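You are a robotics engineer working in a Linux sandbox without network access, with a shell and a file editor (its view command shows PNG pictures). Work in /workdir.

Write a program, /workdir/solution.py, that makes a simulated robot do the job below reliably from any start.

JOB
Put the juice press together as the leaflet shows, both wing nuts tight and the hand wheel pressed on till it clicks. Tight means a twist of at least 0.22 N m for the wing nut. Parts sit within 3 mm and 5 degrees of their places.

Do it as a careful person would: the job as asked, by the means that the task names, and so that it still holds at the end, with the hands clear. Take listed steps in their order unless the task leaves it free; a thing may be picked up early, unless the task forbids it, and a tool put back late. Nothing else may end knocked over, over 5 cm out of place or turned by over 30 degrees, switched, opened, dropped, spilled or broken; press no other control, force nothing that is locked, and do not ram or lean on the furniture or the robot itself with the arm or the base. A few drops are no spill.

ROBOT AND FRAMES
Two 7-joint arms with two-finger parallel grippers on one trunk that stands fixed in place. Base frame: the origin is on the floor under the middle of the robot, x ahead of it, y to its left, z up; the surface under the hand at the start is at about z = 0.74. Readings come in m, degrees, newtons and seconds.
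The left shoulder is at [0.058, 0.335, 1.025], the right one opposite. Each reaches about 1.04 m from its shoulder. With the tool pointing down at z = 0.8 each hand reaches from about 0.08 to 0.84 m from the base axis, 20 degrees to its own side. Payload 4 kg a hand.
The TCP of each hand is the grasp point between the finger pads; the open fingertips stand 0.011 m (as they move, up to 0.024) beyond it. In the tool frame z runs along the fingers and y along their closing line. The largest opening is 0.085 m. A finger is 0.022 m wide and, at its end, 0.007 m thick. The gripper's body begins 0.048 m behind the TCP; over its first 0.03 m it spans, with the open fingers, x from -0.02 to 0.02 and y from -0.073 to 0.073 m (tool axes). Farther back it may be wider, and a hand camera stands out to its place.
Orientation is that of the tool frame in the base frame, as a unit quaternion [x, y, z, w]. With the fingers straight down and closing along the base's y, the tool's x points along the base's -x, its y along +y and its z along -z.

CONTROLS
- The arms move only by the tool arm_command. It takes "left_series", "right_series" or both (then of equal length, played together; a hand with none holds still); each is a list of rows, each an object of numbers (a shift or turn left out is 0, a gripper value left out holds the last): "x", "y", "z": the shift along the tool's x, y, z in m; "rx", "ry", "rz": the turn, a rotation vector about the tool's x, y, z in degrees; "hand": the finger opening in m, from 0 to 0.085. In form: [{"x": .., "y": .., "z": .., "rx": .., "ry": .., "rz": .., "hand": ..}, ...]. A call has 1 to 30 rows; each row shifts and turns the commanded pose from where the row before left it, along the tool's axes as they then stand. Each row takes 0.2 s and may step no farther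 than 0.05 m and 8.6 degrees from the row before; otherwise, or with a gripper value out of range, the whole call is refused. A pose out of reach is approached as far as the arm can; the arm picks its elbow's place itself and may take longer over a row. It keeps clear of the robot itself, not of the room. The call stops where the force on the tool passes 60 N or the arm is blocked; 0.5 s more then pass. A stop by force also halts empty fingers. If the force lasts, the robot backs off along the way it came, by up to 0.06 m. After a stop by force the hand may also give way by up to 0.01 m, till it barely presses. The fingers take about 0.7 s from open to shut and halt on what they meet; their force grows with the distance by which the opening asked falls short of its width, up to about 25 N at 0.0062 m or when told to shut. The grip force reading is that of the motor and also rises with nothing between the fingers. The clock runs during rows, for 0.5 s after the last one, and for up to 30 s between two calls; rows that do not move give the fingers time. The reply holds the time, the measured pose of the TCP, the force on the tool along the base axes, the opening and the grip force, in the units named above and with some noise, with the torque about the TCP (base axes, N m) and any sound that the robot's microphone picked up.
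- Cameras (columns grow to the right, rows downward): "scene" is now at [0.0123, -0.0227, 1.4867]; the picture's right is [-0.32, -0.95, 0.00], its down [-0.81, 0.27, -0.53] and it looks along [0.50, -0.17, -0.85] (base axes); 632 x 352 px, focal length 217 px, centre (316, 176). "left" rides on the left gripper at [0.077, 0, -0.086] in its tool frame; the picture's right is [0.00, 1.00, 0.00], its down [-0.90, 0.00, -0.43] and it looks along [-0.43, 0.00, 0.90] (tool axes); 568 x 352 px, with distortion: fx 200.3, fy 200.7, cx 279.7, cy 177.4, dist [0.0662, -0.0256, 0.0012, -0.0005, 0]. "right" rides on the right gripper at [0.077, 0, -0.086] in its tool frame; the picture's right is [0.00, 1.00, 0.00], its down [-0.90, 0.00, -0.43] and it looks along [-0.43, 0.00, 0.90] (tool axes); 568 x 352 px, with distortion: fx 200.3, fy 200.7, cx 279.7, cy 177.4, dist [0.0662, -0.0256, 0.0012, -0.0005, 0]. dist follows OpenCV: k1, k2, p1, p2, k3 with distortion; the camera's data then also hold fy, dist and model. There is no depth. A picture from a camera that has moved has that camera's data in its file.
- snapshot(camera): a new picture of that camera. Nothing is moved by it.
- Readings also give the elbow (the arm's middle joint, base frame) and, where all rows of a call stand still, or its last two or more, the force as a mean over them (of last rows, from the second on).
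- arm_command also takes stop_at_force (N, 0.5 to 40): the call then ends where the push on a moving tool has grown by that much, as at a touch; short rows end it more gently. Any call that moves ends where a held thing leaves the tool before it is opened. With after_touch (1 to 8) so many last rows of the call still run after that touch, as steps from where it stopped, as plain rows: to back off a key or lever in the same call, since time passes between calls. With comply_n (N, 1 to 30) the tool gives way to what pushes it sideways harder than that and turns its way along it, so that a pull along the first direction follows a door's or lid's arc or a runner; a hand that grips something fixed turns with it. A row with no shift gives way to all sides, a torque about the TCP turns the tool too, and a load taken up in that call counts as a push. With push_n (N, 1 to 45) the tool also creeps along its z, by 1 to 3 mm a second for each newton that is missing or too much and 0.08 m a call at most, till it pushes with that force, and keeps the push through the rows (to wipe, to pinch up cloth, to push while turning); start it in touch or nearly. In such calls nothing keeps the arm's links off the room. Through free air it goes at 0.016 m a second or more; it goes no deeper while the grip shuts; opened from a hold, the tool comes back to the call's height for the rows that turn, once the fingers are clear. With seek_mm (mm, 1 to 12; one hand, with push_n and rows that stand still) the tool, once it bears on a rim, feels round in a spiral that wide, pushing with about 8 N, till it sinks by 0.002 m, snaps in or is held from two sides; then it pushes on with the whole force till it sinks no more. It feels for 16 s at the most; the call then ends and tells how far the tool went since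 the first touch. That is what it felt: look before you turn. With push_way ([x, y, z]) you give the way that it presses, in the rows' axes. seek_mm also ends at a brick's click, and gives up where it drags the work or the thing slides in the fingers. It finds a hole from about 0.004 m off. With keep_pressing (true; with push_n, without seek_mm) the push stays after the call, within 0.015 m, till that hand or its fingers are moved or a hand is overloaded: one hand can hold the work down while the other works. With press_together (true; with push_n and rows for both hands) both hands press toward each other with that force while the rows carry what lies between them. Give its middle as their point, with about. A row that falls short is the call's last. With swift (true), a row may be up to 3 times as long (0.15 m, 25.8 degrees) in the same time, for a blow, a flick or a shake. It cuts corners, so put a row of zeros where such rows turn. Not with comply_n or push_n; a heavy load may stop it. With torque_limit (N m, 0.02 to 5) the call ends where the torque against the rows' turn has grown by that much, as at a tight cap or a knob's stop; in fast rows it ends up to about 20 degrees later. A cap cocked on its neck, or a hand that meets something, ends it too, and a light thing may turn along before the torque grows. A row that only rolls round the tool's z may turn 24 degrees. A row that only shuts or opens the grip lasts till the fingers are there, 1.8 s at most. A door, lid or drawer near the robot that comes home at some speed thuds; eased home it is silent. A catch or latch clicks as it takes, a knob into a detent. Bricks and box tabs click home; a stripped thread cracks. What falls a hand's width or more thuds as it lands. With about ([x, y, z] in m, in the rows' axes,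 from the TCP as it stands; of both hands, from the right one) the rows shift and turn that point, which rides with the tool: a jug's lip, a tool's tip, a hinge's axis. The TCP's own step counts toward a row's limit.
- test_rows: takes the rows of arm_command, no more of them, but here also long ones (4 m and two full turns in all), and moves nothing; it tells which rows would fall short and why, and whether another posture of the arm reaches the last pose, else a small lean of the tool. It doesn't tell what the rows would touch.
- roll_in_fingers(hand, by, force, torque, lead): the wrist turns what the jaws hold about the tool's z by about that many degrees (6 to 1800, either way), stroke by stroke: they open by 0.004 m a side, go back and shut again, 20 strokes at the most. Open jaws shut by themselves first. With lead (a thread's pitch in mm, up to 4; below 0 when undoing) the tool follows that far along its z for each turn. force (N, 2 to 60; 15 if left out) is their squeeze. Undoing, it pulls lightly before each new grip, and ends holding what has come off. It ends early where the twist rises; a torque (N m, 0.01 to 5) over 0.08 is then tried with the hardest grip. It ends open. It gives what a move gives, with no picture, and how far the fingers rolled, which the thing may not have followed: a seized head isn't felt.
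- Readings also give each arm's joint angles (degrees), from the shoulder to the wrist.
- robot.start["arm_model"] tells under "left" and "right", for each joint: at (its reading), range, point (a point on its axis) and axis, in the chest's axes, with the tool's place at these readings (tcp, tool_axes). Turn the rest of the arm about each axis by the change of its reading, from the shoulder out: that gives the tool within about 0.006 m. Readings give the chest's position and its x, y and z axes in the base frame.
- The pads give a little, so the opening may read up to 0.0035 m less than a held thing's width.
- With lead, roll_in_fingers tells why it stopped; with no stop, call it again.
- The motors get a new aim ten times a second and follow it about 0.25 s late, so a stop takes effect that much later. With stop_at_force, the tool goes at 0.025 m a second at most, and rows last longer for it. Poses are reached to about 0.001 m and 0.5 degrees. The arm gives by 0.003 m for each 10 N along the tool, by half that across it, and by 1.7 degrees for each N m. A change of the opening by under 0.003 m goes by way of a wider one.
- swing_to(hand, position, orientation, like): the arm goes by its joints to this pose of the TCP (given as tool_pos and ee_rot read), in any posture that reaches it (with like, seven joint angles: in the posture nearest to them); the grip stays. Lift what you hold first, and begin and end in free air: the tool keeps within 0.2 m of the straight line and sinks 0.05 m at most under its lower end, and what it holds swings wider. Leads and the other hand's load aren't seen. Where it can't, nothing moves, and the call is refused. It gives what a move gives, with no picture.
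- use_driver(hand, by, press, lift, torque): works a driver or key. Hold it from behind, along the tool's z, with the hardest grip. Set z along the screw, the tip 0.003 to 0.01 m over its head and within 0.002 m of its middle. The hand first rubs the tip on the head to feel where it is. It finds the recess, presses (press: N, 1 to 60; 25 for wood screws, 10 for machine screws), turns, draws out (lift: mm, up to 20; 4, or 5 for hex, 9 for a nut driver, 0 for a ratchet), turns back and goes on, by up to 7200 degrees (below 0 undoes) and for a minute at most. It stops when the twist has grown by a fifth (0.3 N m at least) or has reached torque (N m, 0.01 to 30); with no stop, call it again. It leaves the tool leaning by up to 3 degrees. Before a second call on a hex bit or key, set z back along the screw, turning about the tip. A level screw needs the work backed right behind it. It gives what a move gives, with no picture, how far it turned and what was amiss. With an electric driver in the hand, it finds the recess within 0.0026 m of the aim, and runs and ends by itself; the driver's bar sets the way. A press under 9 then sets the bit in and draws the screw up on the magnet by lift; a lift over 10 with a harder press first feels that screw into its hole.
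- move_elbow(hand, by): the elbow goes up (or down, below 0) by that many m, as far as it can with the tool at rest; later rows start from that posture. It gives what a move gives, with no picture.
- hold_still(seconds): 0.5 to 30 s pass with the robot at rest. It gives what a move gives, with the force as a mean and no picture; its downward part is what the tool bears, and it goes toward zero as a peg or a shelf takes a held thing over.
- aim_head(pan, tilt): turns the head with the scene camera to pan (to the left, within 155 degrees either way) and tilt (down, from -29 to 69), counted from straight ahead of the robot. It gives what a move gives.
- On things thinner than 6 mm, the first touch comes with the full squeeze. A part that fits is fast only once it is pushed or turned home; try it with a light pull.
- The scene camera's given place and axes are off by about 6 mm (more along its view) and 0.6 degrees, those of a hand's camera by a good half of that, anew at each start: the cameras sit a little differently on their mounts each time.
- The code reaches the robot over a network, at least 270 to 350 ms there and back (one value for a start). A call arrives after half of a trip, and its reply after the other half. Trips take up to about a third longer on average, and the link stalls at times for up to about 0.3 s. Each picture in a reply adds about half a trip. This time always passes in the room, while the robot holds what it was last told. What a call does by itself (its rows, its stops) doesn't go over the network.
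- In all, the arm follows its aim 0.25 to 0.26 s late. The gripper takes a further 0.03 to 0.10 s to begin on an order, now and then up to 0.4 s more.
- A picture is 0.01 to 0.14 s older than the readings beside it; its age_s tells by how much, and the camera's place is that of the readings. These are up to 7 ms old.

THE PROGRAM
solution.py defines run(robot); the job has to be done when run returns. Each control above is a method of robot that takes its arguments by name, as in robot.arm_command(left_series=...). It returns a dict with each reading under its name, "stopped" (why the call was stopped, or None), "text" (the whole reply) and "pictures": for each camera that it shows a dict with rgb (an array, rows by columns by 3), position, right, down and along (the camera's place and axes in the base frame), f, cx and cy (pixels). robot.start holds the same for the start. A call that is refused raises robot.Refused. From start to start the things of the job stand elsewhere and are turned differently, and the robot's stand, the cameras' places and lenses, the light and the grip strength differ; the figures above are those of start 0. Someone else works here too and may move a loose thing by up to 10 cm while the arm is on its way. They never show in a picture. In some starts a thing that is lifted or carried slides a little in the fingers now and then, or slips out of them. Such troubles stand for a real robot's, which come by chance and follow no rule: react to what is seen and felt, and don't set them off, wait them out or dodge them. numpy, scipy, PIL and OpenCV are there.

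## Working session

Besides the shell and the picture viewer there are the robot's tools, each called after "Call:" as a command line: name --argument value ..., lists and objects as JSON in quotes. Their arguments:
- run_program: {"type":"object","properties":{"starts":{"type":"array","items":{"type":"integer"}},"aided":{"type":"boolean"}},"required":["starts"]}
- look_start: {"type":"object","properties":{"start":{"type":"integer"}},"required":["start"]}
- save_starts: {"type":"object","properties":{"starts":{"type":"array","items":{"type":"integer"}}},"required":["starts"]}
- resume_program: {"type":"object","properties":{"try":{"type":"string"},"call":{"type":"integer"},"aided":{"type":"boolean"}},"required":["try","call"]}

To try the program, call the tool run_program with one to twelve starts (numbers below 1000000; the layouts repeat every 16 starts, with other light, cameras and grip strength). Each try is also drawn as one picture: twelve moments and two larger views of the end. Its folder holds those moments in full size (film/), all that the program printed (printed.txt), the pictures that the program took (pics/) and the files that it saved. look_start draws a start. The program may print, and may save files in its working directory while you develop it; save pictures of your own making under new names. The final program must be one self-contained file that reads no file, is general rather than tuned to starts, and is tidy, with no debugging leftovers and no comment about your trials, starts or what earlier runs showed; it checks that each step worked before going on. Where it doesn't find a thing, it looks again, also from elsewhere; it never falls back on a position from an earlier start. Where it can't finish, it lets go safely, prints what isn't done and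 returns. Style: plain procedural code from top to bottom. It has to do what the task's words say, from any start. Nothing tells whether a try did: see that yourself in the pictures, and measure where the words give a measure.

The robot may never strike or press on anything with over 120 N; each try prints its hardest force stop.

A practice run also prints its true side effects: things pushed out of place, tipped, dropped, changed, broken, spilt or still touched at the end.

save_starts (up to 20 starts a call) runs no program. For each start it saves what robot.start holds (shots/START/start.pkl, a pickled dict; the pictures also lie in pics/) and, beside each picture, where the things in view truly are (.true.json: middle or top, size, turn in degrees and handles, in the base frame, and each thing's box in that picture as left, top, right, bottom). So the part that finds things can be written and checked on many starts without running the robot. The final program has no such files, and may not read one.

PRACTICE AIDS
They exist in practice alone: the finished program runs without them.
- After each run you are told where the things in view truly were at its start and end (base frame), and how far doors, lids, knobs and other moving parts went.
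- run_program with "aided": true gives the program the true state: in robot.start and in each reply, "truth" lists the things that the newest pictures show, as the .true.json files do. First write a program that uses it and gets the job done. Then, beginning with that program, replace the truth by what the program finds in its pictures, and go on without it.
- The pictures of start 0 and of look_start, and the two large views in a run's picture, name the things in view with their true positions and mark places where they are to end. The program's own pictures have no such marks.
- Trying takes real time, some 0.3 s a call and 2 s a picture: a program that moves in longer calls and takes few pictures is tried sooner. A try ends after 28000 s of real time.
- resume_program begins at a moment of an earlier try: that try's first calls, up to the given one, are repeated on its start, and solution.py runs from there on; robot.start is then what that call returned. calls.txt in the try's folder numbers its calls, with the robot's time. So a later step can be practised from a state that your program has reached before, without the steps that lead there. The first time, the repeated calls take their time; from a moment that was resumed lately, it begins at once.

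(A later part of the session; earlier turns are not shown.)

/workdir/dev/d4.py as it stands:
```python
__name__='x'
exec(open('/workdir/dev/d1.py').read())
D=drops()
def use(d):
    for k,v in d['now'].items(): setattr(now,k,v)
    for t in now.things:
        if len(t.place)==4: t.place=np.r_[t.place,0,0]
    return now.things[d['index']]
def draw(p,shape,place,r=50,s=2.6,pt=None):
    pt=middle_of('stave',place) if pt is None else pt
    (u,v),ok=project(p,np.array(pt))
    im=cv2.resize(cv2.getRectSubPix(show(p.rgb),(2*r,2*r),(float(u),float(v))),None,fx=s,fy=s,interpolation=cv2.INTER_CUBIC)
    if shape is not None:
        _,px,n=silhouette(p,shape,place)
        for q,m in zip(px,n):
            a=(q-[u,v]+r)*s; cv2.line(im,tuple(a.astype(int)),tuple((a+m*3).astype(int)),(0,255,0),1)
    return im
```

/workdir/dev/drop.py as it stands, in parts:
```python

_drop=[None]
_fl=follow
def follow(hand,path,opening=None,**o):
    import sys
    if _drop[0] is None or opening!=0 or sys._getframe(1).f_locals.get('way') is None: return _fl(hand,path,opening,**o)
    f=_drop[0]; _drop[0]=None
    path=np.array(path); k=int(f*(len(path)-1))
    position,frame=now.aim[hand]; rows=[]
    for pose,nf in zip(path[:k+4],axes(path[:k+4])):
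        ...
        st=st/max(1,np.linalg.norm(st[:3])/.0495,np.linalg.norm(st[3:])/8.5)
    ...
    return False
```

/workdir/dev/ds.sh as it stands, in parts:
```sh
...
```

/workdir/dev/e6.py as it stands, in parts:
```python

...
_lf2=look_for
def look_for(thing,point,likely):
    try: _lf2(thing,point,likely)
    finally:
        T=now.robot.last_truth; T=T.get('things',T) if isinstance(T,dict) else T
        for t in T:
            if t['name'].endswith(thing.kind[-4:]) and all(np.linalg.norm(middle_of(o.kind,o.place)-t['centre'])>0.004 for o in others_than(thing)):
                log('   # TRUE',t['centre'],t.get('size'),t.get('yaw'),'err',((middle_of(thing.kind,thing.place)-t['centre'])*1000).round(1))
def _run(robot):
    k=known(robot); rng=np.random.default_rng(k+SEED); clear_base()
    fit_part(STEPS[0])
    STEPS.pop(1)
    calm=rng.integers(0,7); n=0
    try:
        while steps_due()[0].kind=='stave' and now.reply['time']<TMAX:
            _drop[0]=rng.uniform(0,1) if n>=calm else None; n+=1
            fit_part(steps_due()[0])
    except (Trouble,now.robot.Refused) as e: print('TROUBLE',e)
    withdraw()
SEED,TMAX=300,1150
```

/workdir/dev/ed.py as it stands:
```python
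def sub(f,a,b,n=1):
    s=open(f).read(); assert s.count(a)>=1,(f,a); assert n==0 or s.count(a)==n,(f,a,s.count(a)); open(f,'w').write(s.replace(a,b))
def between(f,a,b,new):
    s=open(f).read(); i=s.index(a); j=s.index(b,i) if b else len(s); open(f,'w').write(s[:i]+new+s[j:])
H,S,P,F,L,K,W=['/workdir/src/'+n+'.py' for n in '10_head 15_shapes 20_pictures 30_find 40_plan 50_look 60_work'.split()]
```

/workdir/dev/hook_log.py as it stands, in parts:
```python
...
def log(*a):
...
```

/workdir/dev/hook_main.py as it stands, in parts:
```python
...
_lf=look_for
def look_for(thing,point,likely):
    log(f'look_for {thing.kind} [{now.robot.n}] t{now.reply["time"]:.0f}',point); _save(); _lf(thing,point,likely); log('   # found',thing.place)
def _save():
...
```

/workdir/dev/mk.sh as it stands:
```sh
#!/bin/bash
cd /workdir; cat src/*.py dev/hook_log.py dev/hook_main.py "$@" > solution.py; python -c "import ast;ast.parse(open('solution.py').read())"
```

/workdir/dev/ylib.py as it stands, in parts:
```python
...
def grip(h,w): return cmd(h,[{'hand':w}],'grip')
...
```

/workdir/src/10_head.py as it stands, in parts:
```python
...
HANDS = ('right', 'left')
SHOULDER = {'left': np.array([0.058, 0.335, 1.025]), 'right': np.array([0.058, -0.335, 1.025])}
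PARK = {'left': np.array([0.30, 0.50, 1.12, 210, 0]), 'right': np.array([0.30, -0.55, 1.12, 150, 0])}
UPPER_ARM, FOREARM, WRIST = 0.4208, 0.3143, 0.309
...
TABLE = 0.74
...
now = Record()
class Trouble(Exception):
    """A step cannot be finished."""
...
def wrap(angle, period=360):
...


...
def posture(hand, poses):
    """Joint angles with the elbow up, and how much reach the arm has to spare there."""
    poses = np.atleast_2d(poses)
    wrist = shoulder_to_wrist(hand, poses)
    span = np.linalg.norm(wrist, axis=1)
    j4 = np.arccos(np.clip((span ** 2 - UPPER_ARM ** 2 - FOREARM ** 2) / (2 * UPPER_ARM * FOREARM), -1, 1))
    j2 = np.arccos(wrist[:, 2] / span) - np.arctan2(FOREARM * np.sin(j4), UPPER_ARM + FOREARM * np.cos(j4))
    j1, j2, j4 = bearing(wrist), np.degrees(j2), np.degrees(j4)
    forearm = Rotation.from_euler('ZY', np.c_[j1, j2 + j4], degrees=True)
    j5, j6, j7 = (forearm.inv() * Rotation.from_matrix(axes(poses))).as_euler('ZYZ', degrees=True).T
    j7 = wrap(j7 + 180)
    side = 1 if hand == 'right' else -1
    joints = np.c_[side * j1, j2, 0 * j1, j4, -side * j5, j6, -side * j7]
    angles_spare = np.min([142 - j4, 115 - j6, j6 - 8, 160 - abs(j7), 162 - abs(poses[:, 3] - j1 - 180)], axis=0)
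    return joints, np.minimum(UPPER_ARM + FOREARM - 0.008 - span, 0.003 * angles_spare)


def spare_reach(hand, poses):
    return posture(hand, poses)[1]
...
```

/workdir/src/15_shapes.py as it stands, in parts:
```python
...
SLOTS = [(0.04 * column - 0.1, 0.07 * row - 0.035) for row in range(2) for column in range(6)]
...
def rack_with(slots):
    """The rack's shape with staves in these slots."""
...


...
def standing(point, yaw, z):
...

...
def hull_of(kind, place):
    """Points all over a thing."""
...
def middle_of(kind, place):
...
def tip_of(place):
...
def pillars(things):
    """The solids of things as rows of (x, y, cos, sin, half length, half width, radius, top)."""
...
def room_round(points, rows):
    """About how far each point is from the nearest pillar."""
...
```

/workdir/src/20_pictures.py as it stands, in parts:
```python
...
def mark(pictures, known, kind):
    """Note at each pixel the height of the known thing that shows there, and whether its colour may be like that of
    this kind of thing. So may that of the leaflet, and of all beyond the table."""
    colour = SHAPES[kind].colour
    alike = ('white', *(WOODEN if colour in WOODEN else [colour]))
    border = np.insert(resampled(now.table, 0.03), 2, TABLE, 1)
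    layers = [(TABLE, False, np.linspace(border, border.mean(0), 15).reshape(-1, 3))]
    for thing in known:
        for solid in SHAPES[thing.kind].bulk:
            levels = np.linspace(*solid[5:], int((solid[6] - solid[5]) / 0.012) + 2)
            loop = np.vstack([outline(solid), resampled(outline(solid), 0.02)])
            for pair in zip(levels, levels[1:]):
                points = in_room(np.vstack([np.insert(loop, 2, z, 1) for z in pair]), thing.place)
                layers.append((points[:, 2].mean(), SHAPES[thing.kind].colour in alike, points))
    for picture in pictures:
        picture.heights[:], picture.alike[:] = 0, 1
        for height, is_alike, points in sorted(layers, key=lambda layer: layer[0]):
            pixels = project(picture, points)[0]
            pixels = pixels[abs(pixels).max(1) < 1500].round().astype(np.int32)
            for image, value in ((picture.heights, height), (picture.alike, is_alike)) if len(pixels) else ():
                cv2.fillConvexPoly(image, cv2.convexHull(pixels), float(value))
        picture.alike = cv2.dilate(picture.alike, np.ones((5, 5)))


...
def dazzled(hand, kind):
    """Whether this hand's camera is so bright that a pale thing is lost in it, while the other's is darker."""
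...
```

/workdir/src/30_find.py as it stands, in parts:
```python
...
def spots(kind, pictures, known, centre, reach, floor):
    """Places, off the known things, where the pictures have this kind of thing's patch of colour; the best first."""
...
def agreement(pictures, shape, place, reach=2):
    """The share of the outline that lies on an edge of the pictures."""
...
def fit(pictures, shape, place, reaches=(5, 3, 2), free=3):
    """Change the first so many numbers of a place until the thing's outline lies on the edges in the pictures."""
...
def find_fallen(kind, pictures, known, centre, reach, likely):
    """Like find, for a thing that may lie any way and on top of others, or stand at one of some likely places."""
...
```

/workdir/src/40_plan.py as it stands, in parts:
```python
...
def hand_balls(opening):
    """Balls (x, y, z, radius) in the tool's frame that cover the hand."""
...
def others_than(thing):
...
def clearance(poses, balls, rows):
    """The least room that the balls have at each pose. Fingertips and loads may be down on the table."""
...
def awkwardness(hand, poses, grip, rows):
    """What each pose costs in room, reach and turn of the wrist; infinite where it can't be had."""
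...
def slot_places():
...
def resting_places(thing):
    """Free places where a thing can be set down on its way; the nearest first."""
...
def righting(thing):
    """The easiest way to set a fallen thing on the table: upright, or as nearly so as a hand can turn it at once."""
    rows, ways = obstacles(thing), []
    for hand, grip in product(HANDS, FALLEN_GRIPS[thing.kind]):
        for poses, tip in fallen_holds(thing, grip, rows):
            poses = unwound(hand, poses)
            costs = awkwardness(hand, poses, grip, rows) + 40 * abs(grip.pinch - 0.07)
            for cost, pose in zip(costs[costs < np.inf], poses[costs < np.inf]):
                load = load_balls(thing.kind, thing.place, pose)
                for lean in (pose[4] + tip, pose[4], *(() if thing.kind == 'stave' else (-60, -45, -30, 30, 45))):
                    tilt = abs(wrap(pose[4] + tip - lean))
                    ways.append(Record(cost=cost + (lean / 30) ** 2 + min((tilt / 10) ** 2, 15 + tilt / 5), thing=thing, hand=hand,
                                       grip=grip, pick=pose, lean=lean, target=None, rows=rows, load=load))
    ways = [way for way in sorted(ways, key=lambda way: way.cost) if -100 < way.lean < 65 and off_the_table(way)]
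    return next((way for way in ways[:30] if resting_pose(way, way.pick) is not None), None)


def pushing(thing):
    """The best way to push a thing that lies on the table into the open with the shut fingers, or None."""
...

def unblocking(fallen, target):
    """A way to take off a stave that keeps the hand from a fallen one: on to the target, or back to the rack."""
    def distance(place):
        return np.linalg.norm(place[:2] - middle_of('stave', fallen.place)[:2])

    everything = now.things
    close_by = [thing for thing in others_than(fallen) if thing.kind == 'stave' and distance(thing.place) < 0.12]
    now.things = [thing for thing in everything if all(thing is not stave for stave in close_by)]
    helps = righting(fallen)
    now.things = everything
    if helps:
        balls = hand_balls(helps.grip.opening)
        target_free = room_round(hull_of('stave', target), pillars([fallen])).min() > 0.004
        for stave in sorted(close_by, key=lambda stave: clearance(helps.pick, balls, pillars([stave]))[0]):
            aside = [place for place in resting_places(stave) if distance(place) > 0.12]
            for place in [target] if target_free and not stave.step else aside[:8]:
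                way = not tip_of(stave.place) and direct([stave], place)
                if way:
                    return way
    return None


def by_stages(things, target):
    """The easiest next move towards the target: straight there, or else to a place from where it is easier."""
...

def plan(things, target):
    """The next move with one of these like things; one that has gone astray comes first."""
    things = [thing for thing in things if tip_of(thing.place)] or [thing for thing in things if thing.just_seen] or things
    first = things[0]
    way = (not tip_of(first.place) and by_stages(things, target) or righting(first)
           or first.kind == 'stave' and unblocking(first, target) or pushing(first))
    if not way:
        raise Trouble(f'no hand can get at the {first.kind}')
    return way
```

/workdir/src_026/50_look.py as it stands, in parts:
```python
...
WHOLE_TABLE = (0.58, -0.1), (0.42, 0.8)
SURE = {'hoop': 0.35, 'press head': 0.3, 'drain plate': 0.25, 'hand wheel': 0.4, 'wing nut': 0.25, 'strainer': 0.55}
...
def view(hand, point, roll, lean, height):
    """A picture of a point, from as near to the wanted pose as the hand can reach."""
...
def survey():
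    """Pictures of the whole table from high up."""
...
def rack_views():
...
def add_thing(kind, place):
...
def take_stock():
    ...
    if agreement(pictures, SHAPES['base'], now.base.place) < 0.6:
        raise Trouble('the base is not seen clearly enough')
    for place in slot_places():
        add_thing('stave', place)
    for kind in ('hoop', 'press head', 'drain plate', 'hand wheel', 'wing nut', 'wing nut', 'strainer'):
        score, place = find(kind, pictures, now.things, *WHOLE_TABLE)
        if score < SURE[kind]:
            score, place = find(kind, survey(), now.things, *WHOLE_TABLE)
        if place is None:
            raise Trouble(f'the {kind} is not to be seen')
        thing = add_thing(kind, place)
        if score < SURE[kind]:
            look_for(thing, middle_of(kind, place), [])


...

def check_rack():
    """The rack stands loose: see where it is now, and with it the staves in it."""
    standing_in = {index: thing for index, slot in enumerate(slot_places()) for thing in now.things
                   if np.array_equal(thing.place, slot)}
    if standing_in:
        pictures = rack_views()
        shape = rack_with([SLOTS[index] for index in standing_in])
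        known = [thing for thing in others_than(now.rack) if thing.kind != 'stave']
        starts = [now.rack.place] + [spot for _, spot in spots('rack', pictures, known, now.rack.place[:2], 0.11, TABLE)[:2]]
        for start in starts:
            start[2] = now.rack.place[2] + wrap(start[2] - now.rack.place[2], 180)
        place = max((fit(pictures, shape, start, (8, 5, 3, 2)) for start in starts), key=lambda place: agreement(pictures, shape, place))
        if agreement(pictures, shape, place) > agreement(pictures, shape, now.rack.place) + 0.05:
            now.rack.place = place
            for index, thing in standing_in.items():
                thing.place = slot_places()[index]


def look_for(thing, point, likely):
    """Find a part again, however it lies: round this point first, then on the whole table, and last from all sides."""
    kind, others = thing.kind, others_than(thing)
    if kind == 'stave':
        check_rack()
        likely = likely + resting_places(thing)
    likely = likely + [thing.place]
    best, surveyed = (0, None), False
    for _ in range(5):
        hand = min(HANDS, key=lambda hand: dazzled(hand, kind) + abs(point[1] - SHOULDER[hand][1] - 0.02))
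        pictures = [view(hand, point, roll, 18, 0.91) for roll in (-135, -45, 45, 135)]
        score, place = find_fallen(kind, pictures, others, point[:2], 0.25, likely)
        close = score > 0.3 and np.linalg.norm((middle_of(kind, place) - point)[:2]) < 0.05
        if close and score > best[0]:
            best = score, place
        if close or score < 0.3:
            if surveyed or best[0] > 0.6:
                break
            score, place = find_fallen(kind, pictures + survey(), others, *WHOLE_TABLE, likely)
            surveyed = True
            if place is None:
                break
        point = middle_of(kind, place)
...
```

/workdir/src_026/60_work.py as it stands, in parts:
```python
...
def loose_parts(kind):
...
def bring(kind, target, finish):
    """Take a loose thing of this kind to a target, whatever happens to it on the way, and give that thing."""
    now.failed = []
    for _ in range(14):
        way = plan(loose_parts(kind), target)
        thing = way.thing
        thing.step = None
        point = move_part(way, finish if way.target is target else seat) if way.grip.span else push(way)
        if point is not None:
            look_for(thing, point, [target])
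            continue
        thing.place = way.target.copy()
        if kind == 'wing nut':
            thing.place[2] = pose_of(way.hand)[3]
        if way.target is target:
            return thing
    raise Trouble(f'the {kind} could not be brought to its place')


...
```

```bash
cd /workdir; cat > /tmp/e.py <<'E'
exec(open('/workdir/dev/ed.py').read())
s=open(K).read(); i=s.index("def check_rack(")
open(K,'w').write(s[:i]+'''def check_rack():
    """The rack stands loose: see where it is now, and with it the staves in it. Gives the pictures of it."""
    standing_in = {index: thing for index, slot in enumerate(slot_places()) for thing in now.things
                   if np.array_equal(thing.place, slot)}
    pictures, shape, old = rack_views(), rack_with([SLOTS[index] for index in standing_in]), now.rack.place
    known = [thing for thing in others_than(now.rack) if thing.kind != 'stave']
    starts = [standing(spot, old[2] + wrap(spot[2] - old[2], 180), TABLE)
              for _, spot in spots('rack', pictures, known, old[:2], 0.11, TABLE)[:2]]
    fits = [fit(pictures, shape, start, (8, 5, 3, 2)) for start in (old, *starts)]
    place = max(fits, key=lambda place: agreement(pictures, shape, place))
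    if agreement(pictures, shape, place) > agreement(pictures, shape, old) + 0.05:
        now.rack.place = place
        for index, thing in standing_in.items():
            thing.place = slot_places()[index]
    return pictures


def look_for(thing, point, likely):
    """Find a part again, however it lies: round this point first, then on the whole table, and last from all sides.
    Tells whether it was found; if not, it is no longer among the known things."""
    kind, others = thing.kind, others_than(thing)
    pictures = check_rack() if kind == 'stave' else []
    likely = [*likely, thing.place, *(resting_places(thing) if kind == 'stave' else ())]
    surveyed = False
    for turn in (0, 22, -22, 11, -11):
        hand = min(HANDS, key=lambda hand: dazzled(hand, kind) + abs(point[1] - SHOULDER[hand][1] - 0.02))
        pictures += [view(hand, point, roll + turn, 18, 0.91) for roll in (-135, -45, 45, 135)]
        score, place = find_fallen(kind, pictures, others, point[:2], 0.25, likely)
        close = score > 0.3 and np.linalg.norm((middle_of(kind, place) - point)[:2]) < 0.05
        if close and (surveyed or score > 0.6):
            thing.place, thing.just_seen = place if tip_of(place) > 3 else standing(place, *place[2:4]), True
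            return True
        if close or score < 0.3:
            if surveyed:
                break
            pictures += survey()
            surveyed = True
            score, place = find_fallen(kind, pictures, others, *WHOLE_TABLE, likely)
            if place is None:
                break
        point, likely = middle_of(kind, place), [*likely, place]
    now.things = others
    return False
''')
sub(K,"""        if place is None:
            raise Trouble(f'the {kind} is not to be seen')
        thing = add_thing(kind, place)
        if score < SURE[kind]:
            look_for(thing, middle_of(kind, place), [])
""","""        thing = add_thing(kind, standing(base, 0, TABLE) if place is None else place)
        if score < SURE[kind] and not look_for(thing, middle_of(kind, thing.place), []):
            raise Trouble(f'the {kind} is not to be seen')
""")
sub(W,'''    """Take a loose thing of this kind to a target, whatever happens to it on the way, and give that thing."""
    now.failed = []
    for _ in range(14):
''','''    """Take a loose thing of this kind to a target, whatever happens to it on the way, and give that thing.
    One that has gone out of sight is looked for again when no other of its kind is left."""
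    now.failed = []
    for _ in range(14):
        home = now.rack if kind == 'stave' else now.base
        if not loose_parts(kind) and not look_for(add_thing(kind, target), middle_of(home.kind, home.place), []):
            raise Trouble(f'the {kind} is not to be seen')
''')
sub(H,"""    angles_spare = np.min([142 - j4, 115 - j6, j6 - 8, 160 - abs(j7), 162 - abs(poses[:, 3] - j1 - 180)], axis=0)
    return joints, np.minimum(UPPER_ARM + FOREARM - 0.008 - span, 0.003 * angles_spare)
""","""    angles_spare = np.min([142 - j4, 115 - j6, j6 - 8, 160 - abs(j7), 162 - abs(poses[:, 3] - j1 - 180)], axis=0)
    other = HANDS[hand == 'right']
    apart = [np.linalg.norm((wrist + SHOULDER[hand] - point[:3])[:, :2], axis=1) - 0.23 for point in (SHOULDER[other], PARK[other])]
    return joints, np.min([UPPER_ARM + FOREARM - 0.008 - span, 0.003 * angles_spare, *apart], axis=0)
""")
sub(H,'''"""Joint angles with the elbow up, and how much reach the arm has to spare there."""''','''"""Joint angles with the elbow up, and how much the arm has to spare there: in reach, and to the other arm at rest."""''')
sub(L,"""            costs = awkwardness(hand, poses, grip, rows) + 40 * abs(grip.pinch - 0.07)
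""","""            costs = awkwardness(hand, poses, grip, rows) + 40 * abs(grip.pinch - 0.07)
            costs[clearance(poses, hand_balls(grip.span), rows) < 0.0015] = np.inf
""")
sub(L,"""        target_free = room_round(hull_of('stave', target), pillars([fallen])).min() > 0.004
""","")
sub(L,"[target] if target_free and not stave.step else","[target] if free_of(fallen, target) and not stave.step else")
sub(L,"def unblocking(",'''def free_of(thing, target):
    """Whether another thing of the same kind has room at the target."""
    return room_round(hull_of(thing.kind, target), pillars([thing])).min() > 0.004


def unblocking(''')
s=open(L).read(); i=s.index("def plan(")
open(L,'w').write(s[:i]+'''def plan(things, target):
    """The next move with one of these like things. One that has gone astray comes first, unless no hand gets at it yet."""
    urgent = [thing for thing in things if tip_of(thing.place)] or [thing for thing in things if thing.just_seen] or things
    first = urgent[0]
    rest = [thing for thing in things if thing is not first and not tip_of(thing.place)]
    way = (not tip_of(first.place) and by_stages(urgent, target) or righting(first)
           or first.kind == 'stave' and unblocking(first, target) or pushing(first)
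           or rest and free_of(first, target) and by_stages(rest, target))
    if not way:
        raise Trouble(f'no hand can get at the {first.kind}')
    return way
''')
s=open('/workdir/dev/hook_main.py').read()
s=s.replace("_save(); _lf(thing,point,likely); log('   # found',thing.place)","_save(); r=_lf(thing,point,likely); log('   # found' if r else '   # MISSING',thing.place); return r")
open('/workdir/dev/hook_main.py','w').write(s)
s=open('/workdir/dev/e6.py').read()
s=s.replace("try: _lf2(thing","try: return _lf2(thing")
open('/workdir/dev/e6.py','w').write(s)
s=open('/workdir/dev/ds.sh').read()
s=s.replace("TROUBLE\\|","TROUBLE\\|MISSING\\|")
open('/workdir/dev/ds.sh','w').write(s)
E
python /tmp/e.py; cat dev/g1.py | head -40; cat dev/b3.py | head -30; cat dev/d5.py; cat dev/d6.py
```

```text
__name__='x'
exec(open('/workdir/dev/f2.py').read())
state('021_start31',139)
th=min([t for t in now.things if t.kind=='stave'],key=lambda t:np.linalg.norm(t.place[:2]-[0.558,0.185]))
th.place=np.array([0.4908,-0.0656,145.4727,0.7582,93.7135,-24.2363])
t0=time.time(); print(righting(th),time.time()-t0)
w=pushing(th); print(w and (w.cost,w.hand,w.pick,w.step),time.time()-t0)
tg=standing(placed(STEPS[3].point,now.base.place),180,TABLE+0.028)
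u=unblocking(th,tg); print(u and (u.cost,u.hand,u.thing.place,u.target),time.time()-t0)
fs,ns=runpics('025_start31'); print(len(fs),len(ns))
for call in (139,205,236,251,265,285,345,365):
    state('025_start31',call); P=[loadpic(f) for f,n in list(zip(fs[::-1],ns[::-1]))[::-1] if n>call][:4]
    known = [thing for thing in others_than(now.rack) if thing.kind != 'stave']
    t0=time.time(); s,p=find('rack', P, known, now.rack.place[:2], 0.11)
    print(call,round(s,2),p,p is not None and (agreement(P,SHAPES['rack'],p),agreement(P,SHAPES['rack'],now.rack.place)),time.time()-t0)
    check_rack(P); print('    ',now.rack.place,[t.place[:2] for t in now.things if t.kind=='stave'][:2])
exec(open('/workdir/dev/lab.py').read())
cal=pickle.load(open('dev/calib.pkl','rb')); res={}
def staves_in(rack): return [Record(kind='stave',place=np.r_[placed(xy,rack),rack[2],0.752]) for xy in SLOTS]
for s in ([int(a) for a in sys.argv[1:]] or STARTS):
    reset(); t0=time.time(); P=[p for p in pics(s) if p.position[2]>1.05]; T=truth(s); line_=f'{s:2d} '; now.table=find_table(P[:8]); known=[]
    for k in ('base','leaflet','rack'):
        sc,pl=spots(k,P[:8],known,(0.58,-0.1),(0.42,0.8),TABLE)[0]; known.append(Record(kind=k,place=pl))
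    line_+=f'L{known[1].place[:3].round(2)} '
    now.mount,known[0].place,known[2].place=cal[s]
    for t in known: t.place=np.r_[t.place,0,0][:6]
    for name,tn in (('hoop','basket hoop'),('press head','press head'),('drain plate','drain plate'),('hand wheel',0),('wing nut',0),('wing nut',0),('strainer','juice strainer')):
        sc,pl=find(name,P,known,*WHOLE_TABLE); known.append(Record(kind=name,place=pl))
        sc2,pl2=find(name,P,known,*WHOLE_TABLE)
        e=f"e{1000*np.linalg.norm(pl[:2]-T[tn][0]['centre'][:2]):.1f}" if tn else ''
        if name=='press head': e+=f" {wrap(pl[2]-T[tn][0]['yaw'],180):.1f}"
        line_+=f"{name[-5:]} {sc:.2f}/{sc2:.2f} {e} | "
    res[s]=known; print(line_,round(time.time()-t0),flush=True)
if len(sys.argv)==1: pickle.dump(res,open('dev/world.pkl','wb'))
exec(open('/workdir/dev/d4.py').read())
from multiprocessing import Pool
cv2.setNumThreads(1)
TR={1:(0.465,-0.003,0.757,180),2:(0.562,-0.165,0.745,90),3:(0.622,-0.052,0.802,4),4:(0.364,-0.334,0.76,74),5:(0.598,-0.244,0.745,90),6:(0.503,-0.247,0.832,44),11:(0.474,0.021,0.754,76),13:(0.805,-0.136,0.745,90),14:(0.58,-0.074,0.757,90),16:(0.512,-0.055,0.745,90),22:(0.437,0.031,0.754,76),23:(0.403,-0.005,0.752,90),25:(0.564,0.155,0.745,90),24:(0.443,-0.182,0.786,82),26:(0.496,-0.012,0.745,90),27:(0.502,0.13,0.764,90),28:(0.473,-0.146,0.842,47),0:(0.469,-0.262,0.783,0),9:(0.582,-0.484,0.798,0),10:(0.438,0.092,0.755,0),17:(0.528,-0.488,0.749,0),21:(0.65,-0.453,0.798,0),31:(0.519,-0.412,0.798,0)}
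KN={24:(0.443,-0.182,0.04,85),2:(0.562,-0.165,0,-17),4:(0.364,-0.334,0,-75),5:(0.598,-0.244,0,76),14:(0.58,-0.074,0,64),16:(0.512,-0.055,0,106),13:(0.805,-0.136,0,68),23:(0.403,-0.005,0,-21),25:(0.564,0.155,0,83),26:(0.496,-0.012,0,-31),17:(0.528,-0.488),19:(0.6333,-0.3837),6:(0.503,-0.247),28:(0.473,-0.146),11:(0.474,0.021),22:(0.437,0.031)}
def one(i):
    d=D[i]; th=use(d); known=[t for t in now.things if t is not th and t.place[0]<1.5]
    for j,tr in KN.items():
        if j<i and D[j]['file'].split('/')[1]==d['file'].split('/')[1]:
            k=D[j]['now']['things'][D[j]['index']].kind
            if k=='stave':
                for dd in (-0.035,-0.018,0,0.018,0.035): known.append(Record(kind='hand wheel',place=standing(np.array(tr[:2])+dd*direction(tr[3]),0,0.735+tr[2])))
            else: known.append(Record(kind=k,place=standing(tr,0,0.74)))
    likely=[th.place]
    t0=time.time(); s,p=find_fallen(th.kind,d['pics'],known,d['pose'][:2],0.25,likely); t=time.time()-t0
    if p is None: return f'{i} {th.kind} none',None,None
    m=middle_of(th.kind,p); shape=SHAPES.get('fallen '+th.kind,SHAPES[th.kind]); near=showing(d['pics'],m)
    txt=f'{i} {th.kind} score {s:.2f} (a{agreement(near,shape,p):.2f} c{colouring(near,shape,p):.2f} s{support(th.kind,p,known):.2f}) mid {m} tip {tip_of(p):.1f} low {(hull_of(th.kind,p)[:,2].min()-TABLE)*1000:.1f} t{t:.1f}'
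    if i in TR: txt+=f' err {((m-TR[i][:3])*1000).round(1)} true tip {TR[i][3]}'
    big=th.kind in('hoop','press head','drain plate','stave')
    return txt,label(draw((near or d['pics'])[0],shape,p,r=55 if big else 25,s=2.2 if big else 4.84,pt=m),i),p
if True:
    ids=[int(a) for a in sys.argv[1:]] or range(len(D))
    import __main__; __main__.one=one; one.__module__='__main__'
    with Pool(2) as P: R=P.map(one,ids,1)
    for r in R: print(r[0])
    pickle.dump({i:r[2] for i,r in zip(ids,R)},open('/tmp/fallen.pkl','wb'))
    tile([r[1] for r in R if r[1] is not None],8)
exec(open('/workdir/dev/d4.py').read())
Fd=pickle.load(open('/tmp/fallen.pkl','rb'))
for i,p in Fd.items():
    if p is None: continue
    d=D[i]; th=use(d); now.things=[t for t in now.things if t.place[0]<1.5]; now.failed=[]
    th.place=p if tip_of(p)>3 else standing(p,*p[2:4]); t0=time.time()
    if not tip_of(th.place): continue
    w=righting(th)
    print(i,th.kind,'tip %.0f'%tip_of(p),'NONE' if w is None else f'{w.hand} cost {w.cost:.1f} span {w.grip.span} pinch {w.grip.pinch} pick {w.pick.round(2)} put {resting_pose(w,w.pick).round(2)} room {clearance(w.pick,hand_balls(w.grip.opening),w.rows)} low {w.pick[2]+lowest_finger(w.grip.span,w.pick[4])-TABLE:.4f} ov {overlap(w,w.pick):.3f}','%.1fs'%(time.time()-t0))
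```

```bash
cd /workdir; export OMP_NUM_THREADS=1; time python dev/d5.py 2>&1 | cut -c1-190
```

```text
multiprocessing.pool.RemoteTraceback: 
"""
Traceback (most recent call last):
  File "/workdir/dev/d5.py", line 15, in one
    t0=time.time(); s,p=find_fallen(th.kind,d['pics'],known,d['pose'][:2],0.25,likely); t=time.time()-t0
                        ~~~~~~~~~~~^^^^^^^^^^^^^^^^^^^^^^^^^^^^^^^^^^^^^^^^^^^^^^^^^^^
  File "<string>", line 720, in find_fallen
  File "<string>", line 405, in mark
AttributeError: 'types.SimpleNamespace' object has no attribute 'heights'
"""

The above exception was the direct cause of the following exception:

Traceback (most recent call last):
  File "/workdir/dev/d5.py", line 25, in <module>
    with Pool(2) as P: R=P.map(one,ids,1)
                         ~~~~~^^^^^^^^^^^
AttributeError: 'types.SimpleNamespace' object has no attribute 'heights'
real	0m1.656s
user	0m1.328s
sys	0m0.516s
```

```bash
cd /workdir; cat > /tmp/e.py <<'E'
exec(open('/workdir/dev/ed.py').read())
sub(P,"        picture.heights[:], picture.alike[:] = 0, 1\n","        heights, like = (np.full(picture.rgb.shape[:2], value, np.float32) for value in (0, 1))\n")
sub(P,"((picture.heights, height), (picture.alike, is_alike))","((heights, height), (like, is_alike))")
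sub(P,"        picture.alike = cv2.dilate(picture.alike, np.ones((5, 5)))\n","        picture.heights, picture.alike = heights, cv2.dilate(like, np.ones((5, 5)))\n")
E
python /tmp/e.py; export OMP_NUM_THREADS=1; time python dev/d5.py 2>&1 | cut -c1-190
```

```text
0 drain plate score 0.99 (a0.99 c1.00 s1.00) mid [ 0.4693 -0.2623  0.785 ] tip 0.0 low 30.0 t5.0 err [ 0.3 -0.3  2. ] true tip 0
1 strainer score 0.54 (a0.54 c1.00 s1.00) mid [ 0.4758 -0.0061  0.7548] tip 76.0 low 0.0 t9.3 err [10.8 -3.1 -2.2] true tip 180
2 stave score 0.97 (a0.97 c1.00 s1.00) mid [ 0.562  -0.1654  0.745 ] tip 90.0 low 0.0 t7.8 err [-0.  -0.4  0. ] true tip 90
3 stave score 0.68 (a0.68 c1.00 s1.00) mid [ 0.6223 -0.052   0.802 ] tip 0.0 low 12.0 t11.2 err [ 0.3  0.  -0. ] true tip 4
4 stave score 0.82 (a0.97 c1.00 s1.00) mid [ 0.3641 -0.335   0.761 ] tip 71.9 low -2.6 t7.3 err [ 0.1 -1.   1. ] true tip 74
5 stave score 0.82 (a0.96 c1.00 s1.00) mid [ 0.3638 -0.3348  0.76  ] tip 74.5 low -0.3 t8.4 err [-234.2  -90.8   15. ] true tip 90
6 hoop score 0.25 (a0.29 c1.00 s1.00) mid [ 0.5068 -0.2401  0.8295] tip 33.8 low 41.4 t14.4 err [ 3.8  6.9 -2.5] true tip 44
7 hand wheel score 0.92 (a0.92 c1.00 s1.00) mid [ 0.403  -0.4884  0.753 ] tip 180.0 low 0.0 t31.6
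8 wing nut score 0.58 (a0.58 c1.00 s1.00) mid [ 0.4642 -0.1689  0.7792] tip 90.0 low 30.0 t17.9
9 press head score 0.81 (a0.81 c1.00 s1.00) mid [ 0.5826 -0.4842  0.798 ] tip 0.0 low 0.0 t21.7 err [ 0.6 -0.2  0. ] true tip 0
10 drain plate score 0.99 (a0.99 c1.00 s1.00) mid [0.4383 0.0929 0.755 ] tip 0.0 low 0.0 t4.6 err [0.3 0.9 0. ] true tip 0
11 strainer score 0.65 (a0.65 c1.00 s1.00) mid [0.4735 0.0199 0.7548] tip 76.0 low 0.0 t9.5 err [-0.5 -1.1  0.8] true tip 76
12 stave score 0.68 (a0.68 c1.00 s1.00) mid [ 0.5536 -0.0551  0.802 ] tip 0.0 low 12.0 t6.3
13 stave score 0.72 (a0.72 c1.00 s1.00) mid [ 0.5544 -0.0544  0.802 ] tip 0.0 low 12.0 t7.0 err [-250.6   81.6   57. ] true tip 90
14 stave score 0.73 (a0.73 c1.00 s1.00) mid [ 0.5546 -0.0544  0.802 ] tip 0.0 low 12.0 t8.3 err [-25.4  19.6  45. ] true tip 90
15 stave score 0.85 (a0.85 c1.00 s1.00) mid [ 0.6316 -0.2589  0.8205] tip 0.0 low 30.5 t7.0
16 stave score 0.93 (a0.93 c1.00 s1.00) mid [ 0.5119 -0.055   0.745 ] tip 90.0 low 0.0 t10.5 err [-0.1  0.   0. ] true tip 90
17 hoop score 0.98 (a0.98 c1.00 s1.00) mid [ 0.5274 -0.4872  0.7489] tip 0.0 low 0.0 t10.2 err [-0.6  0.8 -0.1] true tip 0
18 hand wheel score 0.79 (a0.93 c1.00 s1.00) mid [ 0.3731 -0.5451  0.7581] tip 52.3 low -1.8 t23.4
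19 wing nut score 0.89 (a0.89 c1.00 s1.00) mid [ 0.6336 -0.3838  0.7495] tip 0.0 low 0.0 t10.9
20 wing nut score 0.84 (a0.84 c1.00 s1.00) mid [ 0.6839 -0.0245  0.7492] tip 90.0 low 0.0 t13.2
21 press head score 0.80 (a0.80 c1.00 s1.00) mid [ 0.6499 -0.4528  0.798 ] tip 0.0 low 0.0 t15.3 err [-0.1  0.2  0. ] true tip 0
22 strainer score 0.73 (a0.73 c1.00 s1.00) mid [0.4362 0.03   0.7548] tip 76.0 low 0.0 t6.1 err [-0.8 -1.   0.8] true tip 76
23 stave score 0.83 (a0.83 c1.00 s1.00) mid [ 0.4035 -0.0047  0.752 ] tip 90.0 low 0.0 t4.5 err [0.5 0.3 0. ] true tip 90
24 stave score 0.93 (a0.93 c1.00 s1.00) mid [ 0.4031 -0.0061  0.752 ] tip 90.0 low 0.0 t5.6 err [-39.9 175.9 -34. ] true tip 82
25 stave score 0.97 (a0.97 c1.00 s1.00) mid [ 0.4039 -0.0049  0.752 ] tip 90.0 low 0.0 t8.1 err [-160.1 -159.9    7. ] true tip 90
26 stave score 0.96 (a0.96 c1.00 s1.00) mid [ 0.4968 -0.0125  0.745 ] tip 90.0 low 0.0 t8.8 err [ 0.8 -0.5  0. ] true tip 90
27 stave score 0.93 (a0.93 c1.00 s1.00) mid [ 0.4031 -0.0052  0.752 ] tip 90.0 low 0.0 t9.8 err [ -98.9 -135.2  -12. ] true tip 90
28 hoop score 0.25 (a0.25 c1.00 s1.00) mid [ 0.4935 -0.1759  0.7939] tip 0.0 low 45.0 t13.0 err [ 20.5 -29.9 -48.1] true tip 47
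29 hand wheel score 0.95 (a0.95 c1.00 s1.00) mid [ 0.4113 -0.3615  0.753 ] tip 0.0 low 0.0 t28.5
30 wing nut score 0.73 (a0.73 c1.00 s1.00) mid [ 0.2527 -0.2344  0.7492] tip 90.0 low 0.0 t13.7
31 press head score 0.83 (a0.83 c1.00 s1.00) mid [ 0.5187 -0.4122  0.798 ] tip 0.0 low 0.0 t14.3 err [-0.3 -0.2  0. ] true tip 0
real	3m10.497s
user	6m6.457s
sys	0m1.520s
```

```bash
cd /workdir; sed -i 's/_drop\[0\]=rng.uniform(0,1) if/_drop[0]=rng.uniform(0,1)**1.6 if/; s/SEED,TMAX=300,1150/SEED,TMAX=400,1150/' dev/e6.py; python dev/known.py; dev/mk.sh dev/known_stub.py dev/drop.py dev/e6.py
```

```text
{0: 0, 1: 33, 2: 2, 3: 19, 4: 20, 5: 5, 6: 22, 7: 23, 8: 24, 9: 41, 10: 26, 11: 11, 12: 28, 13: 13, 14: 30, 15: 31}
```

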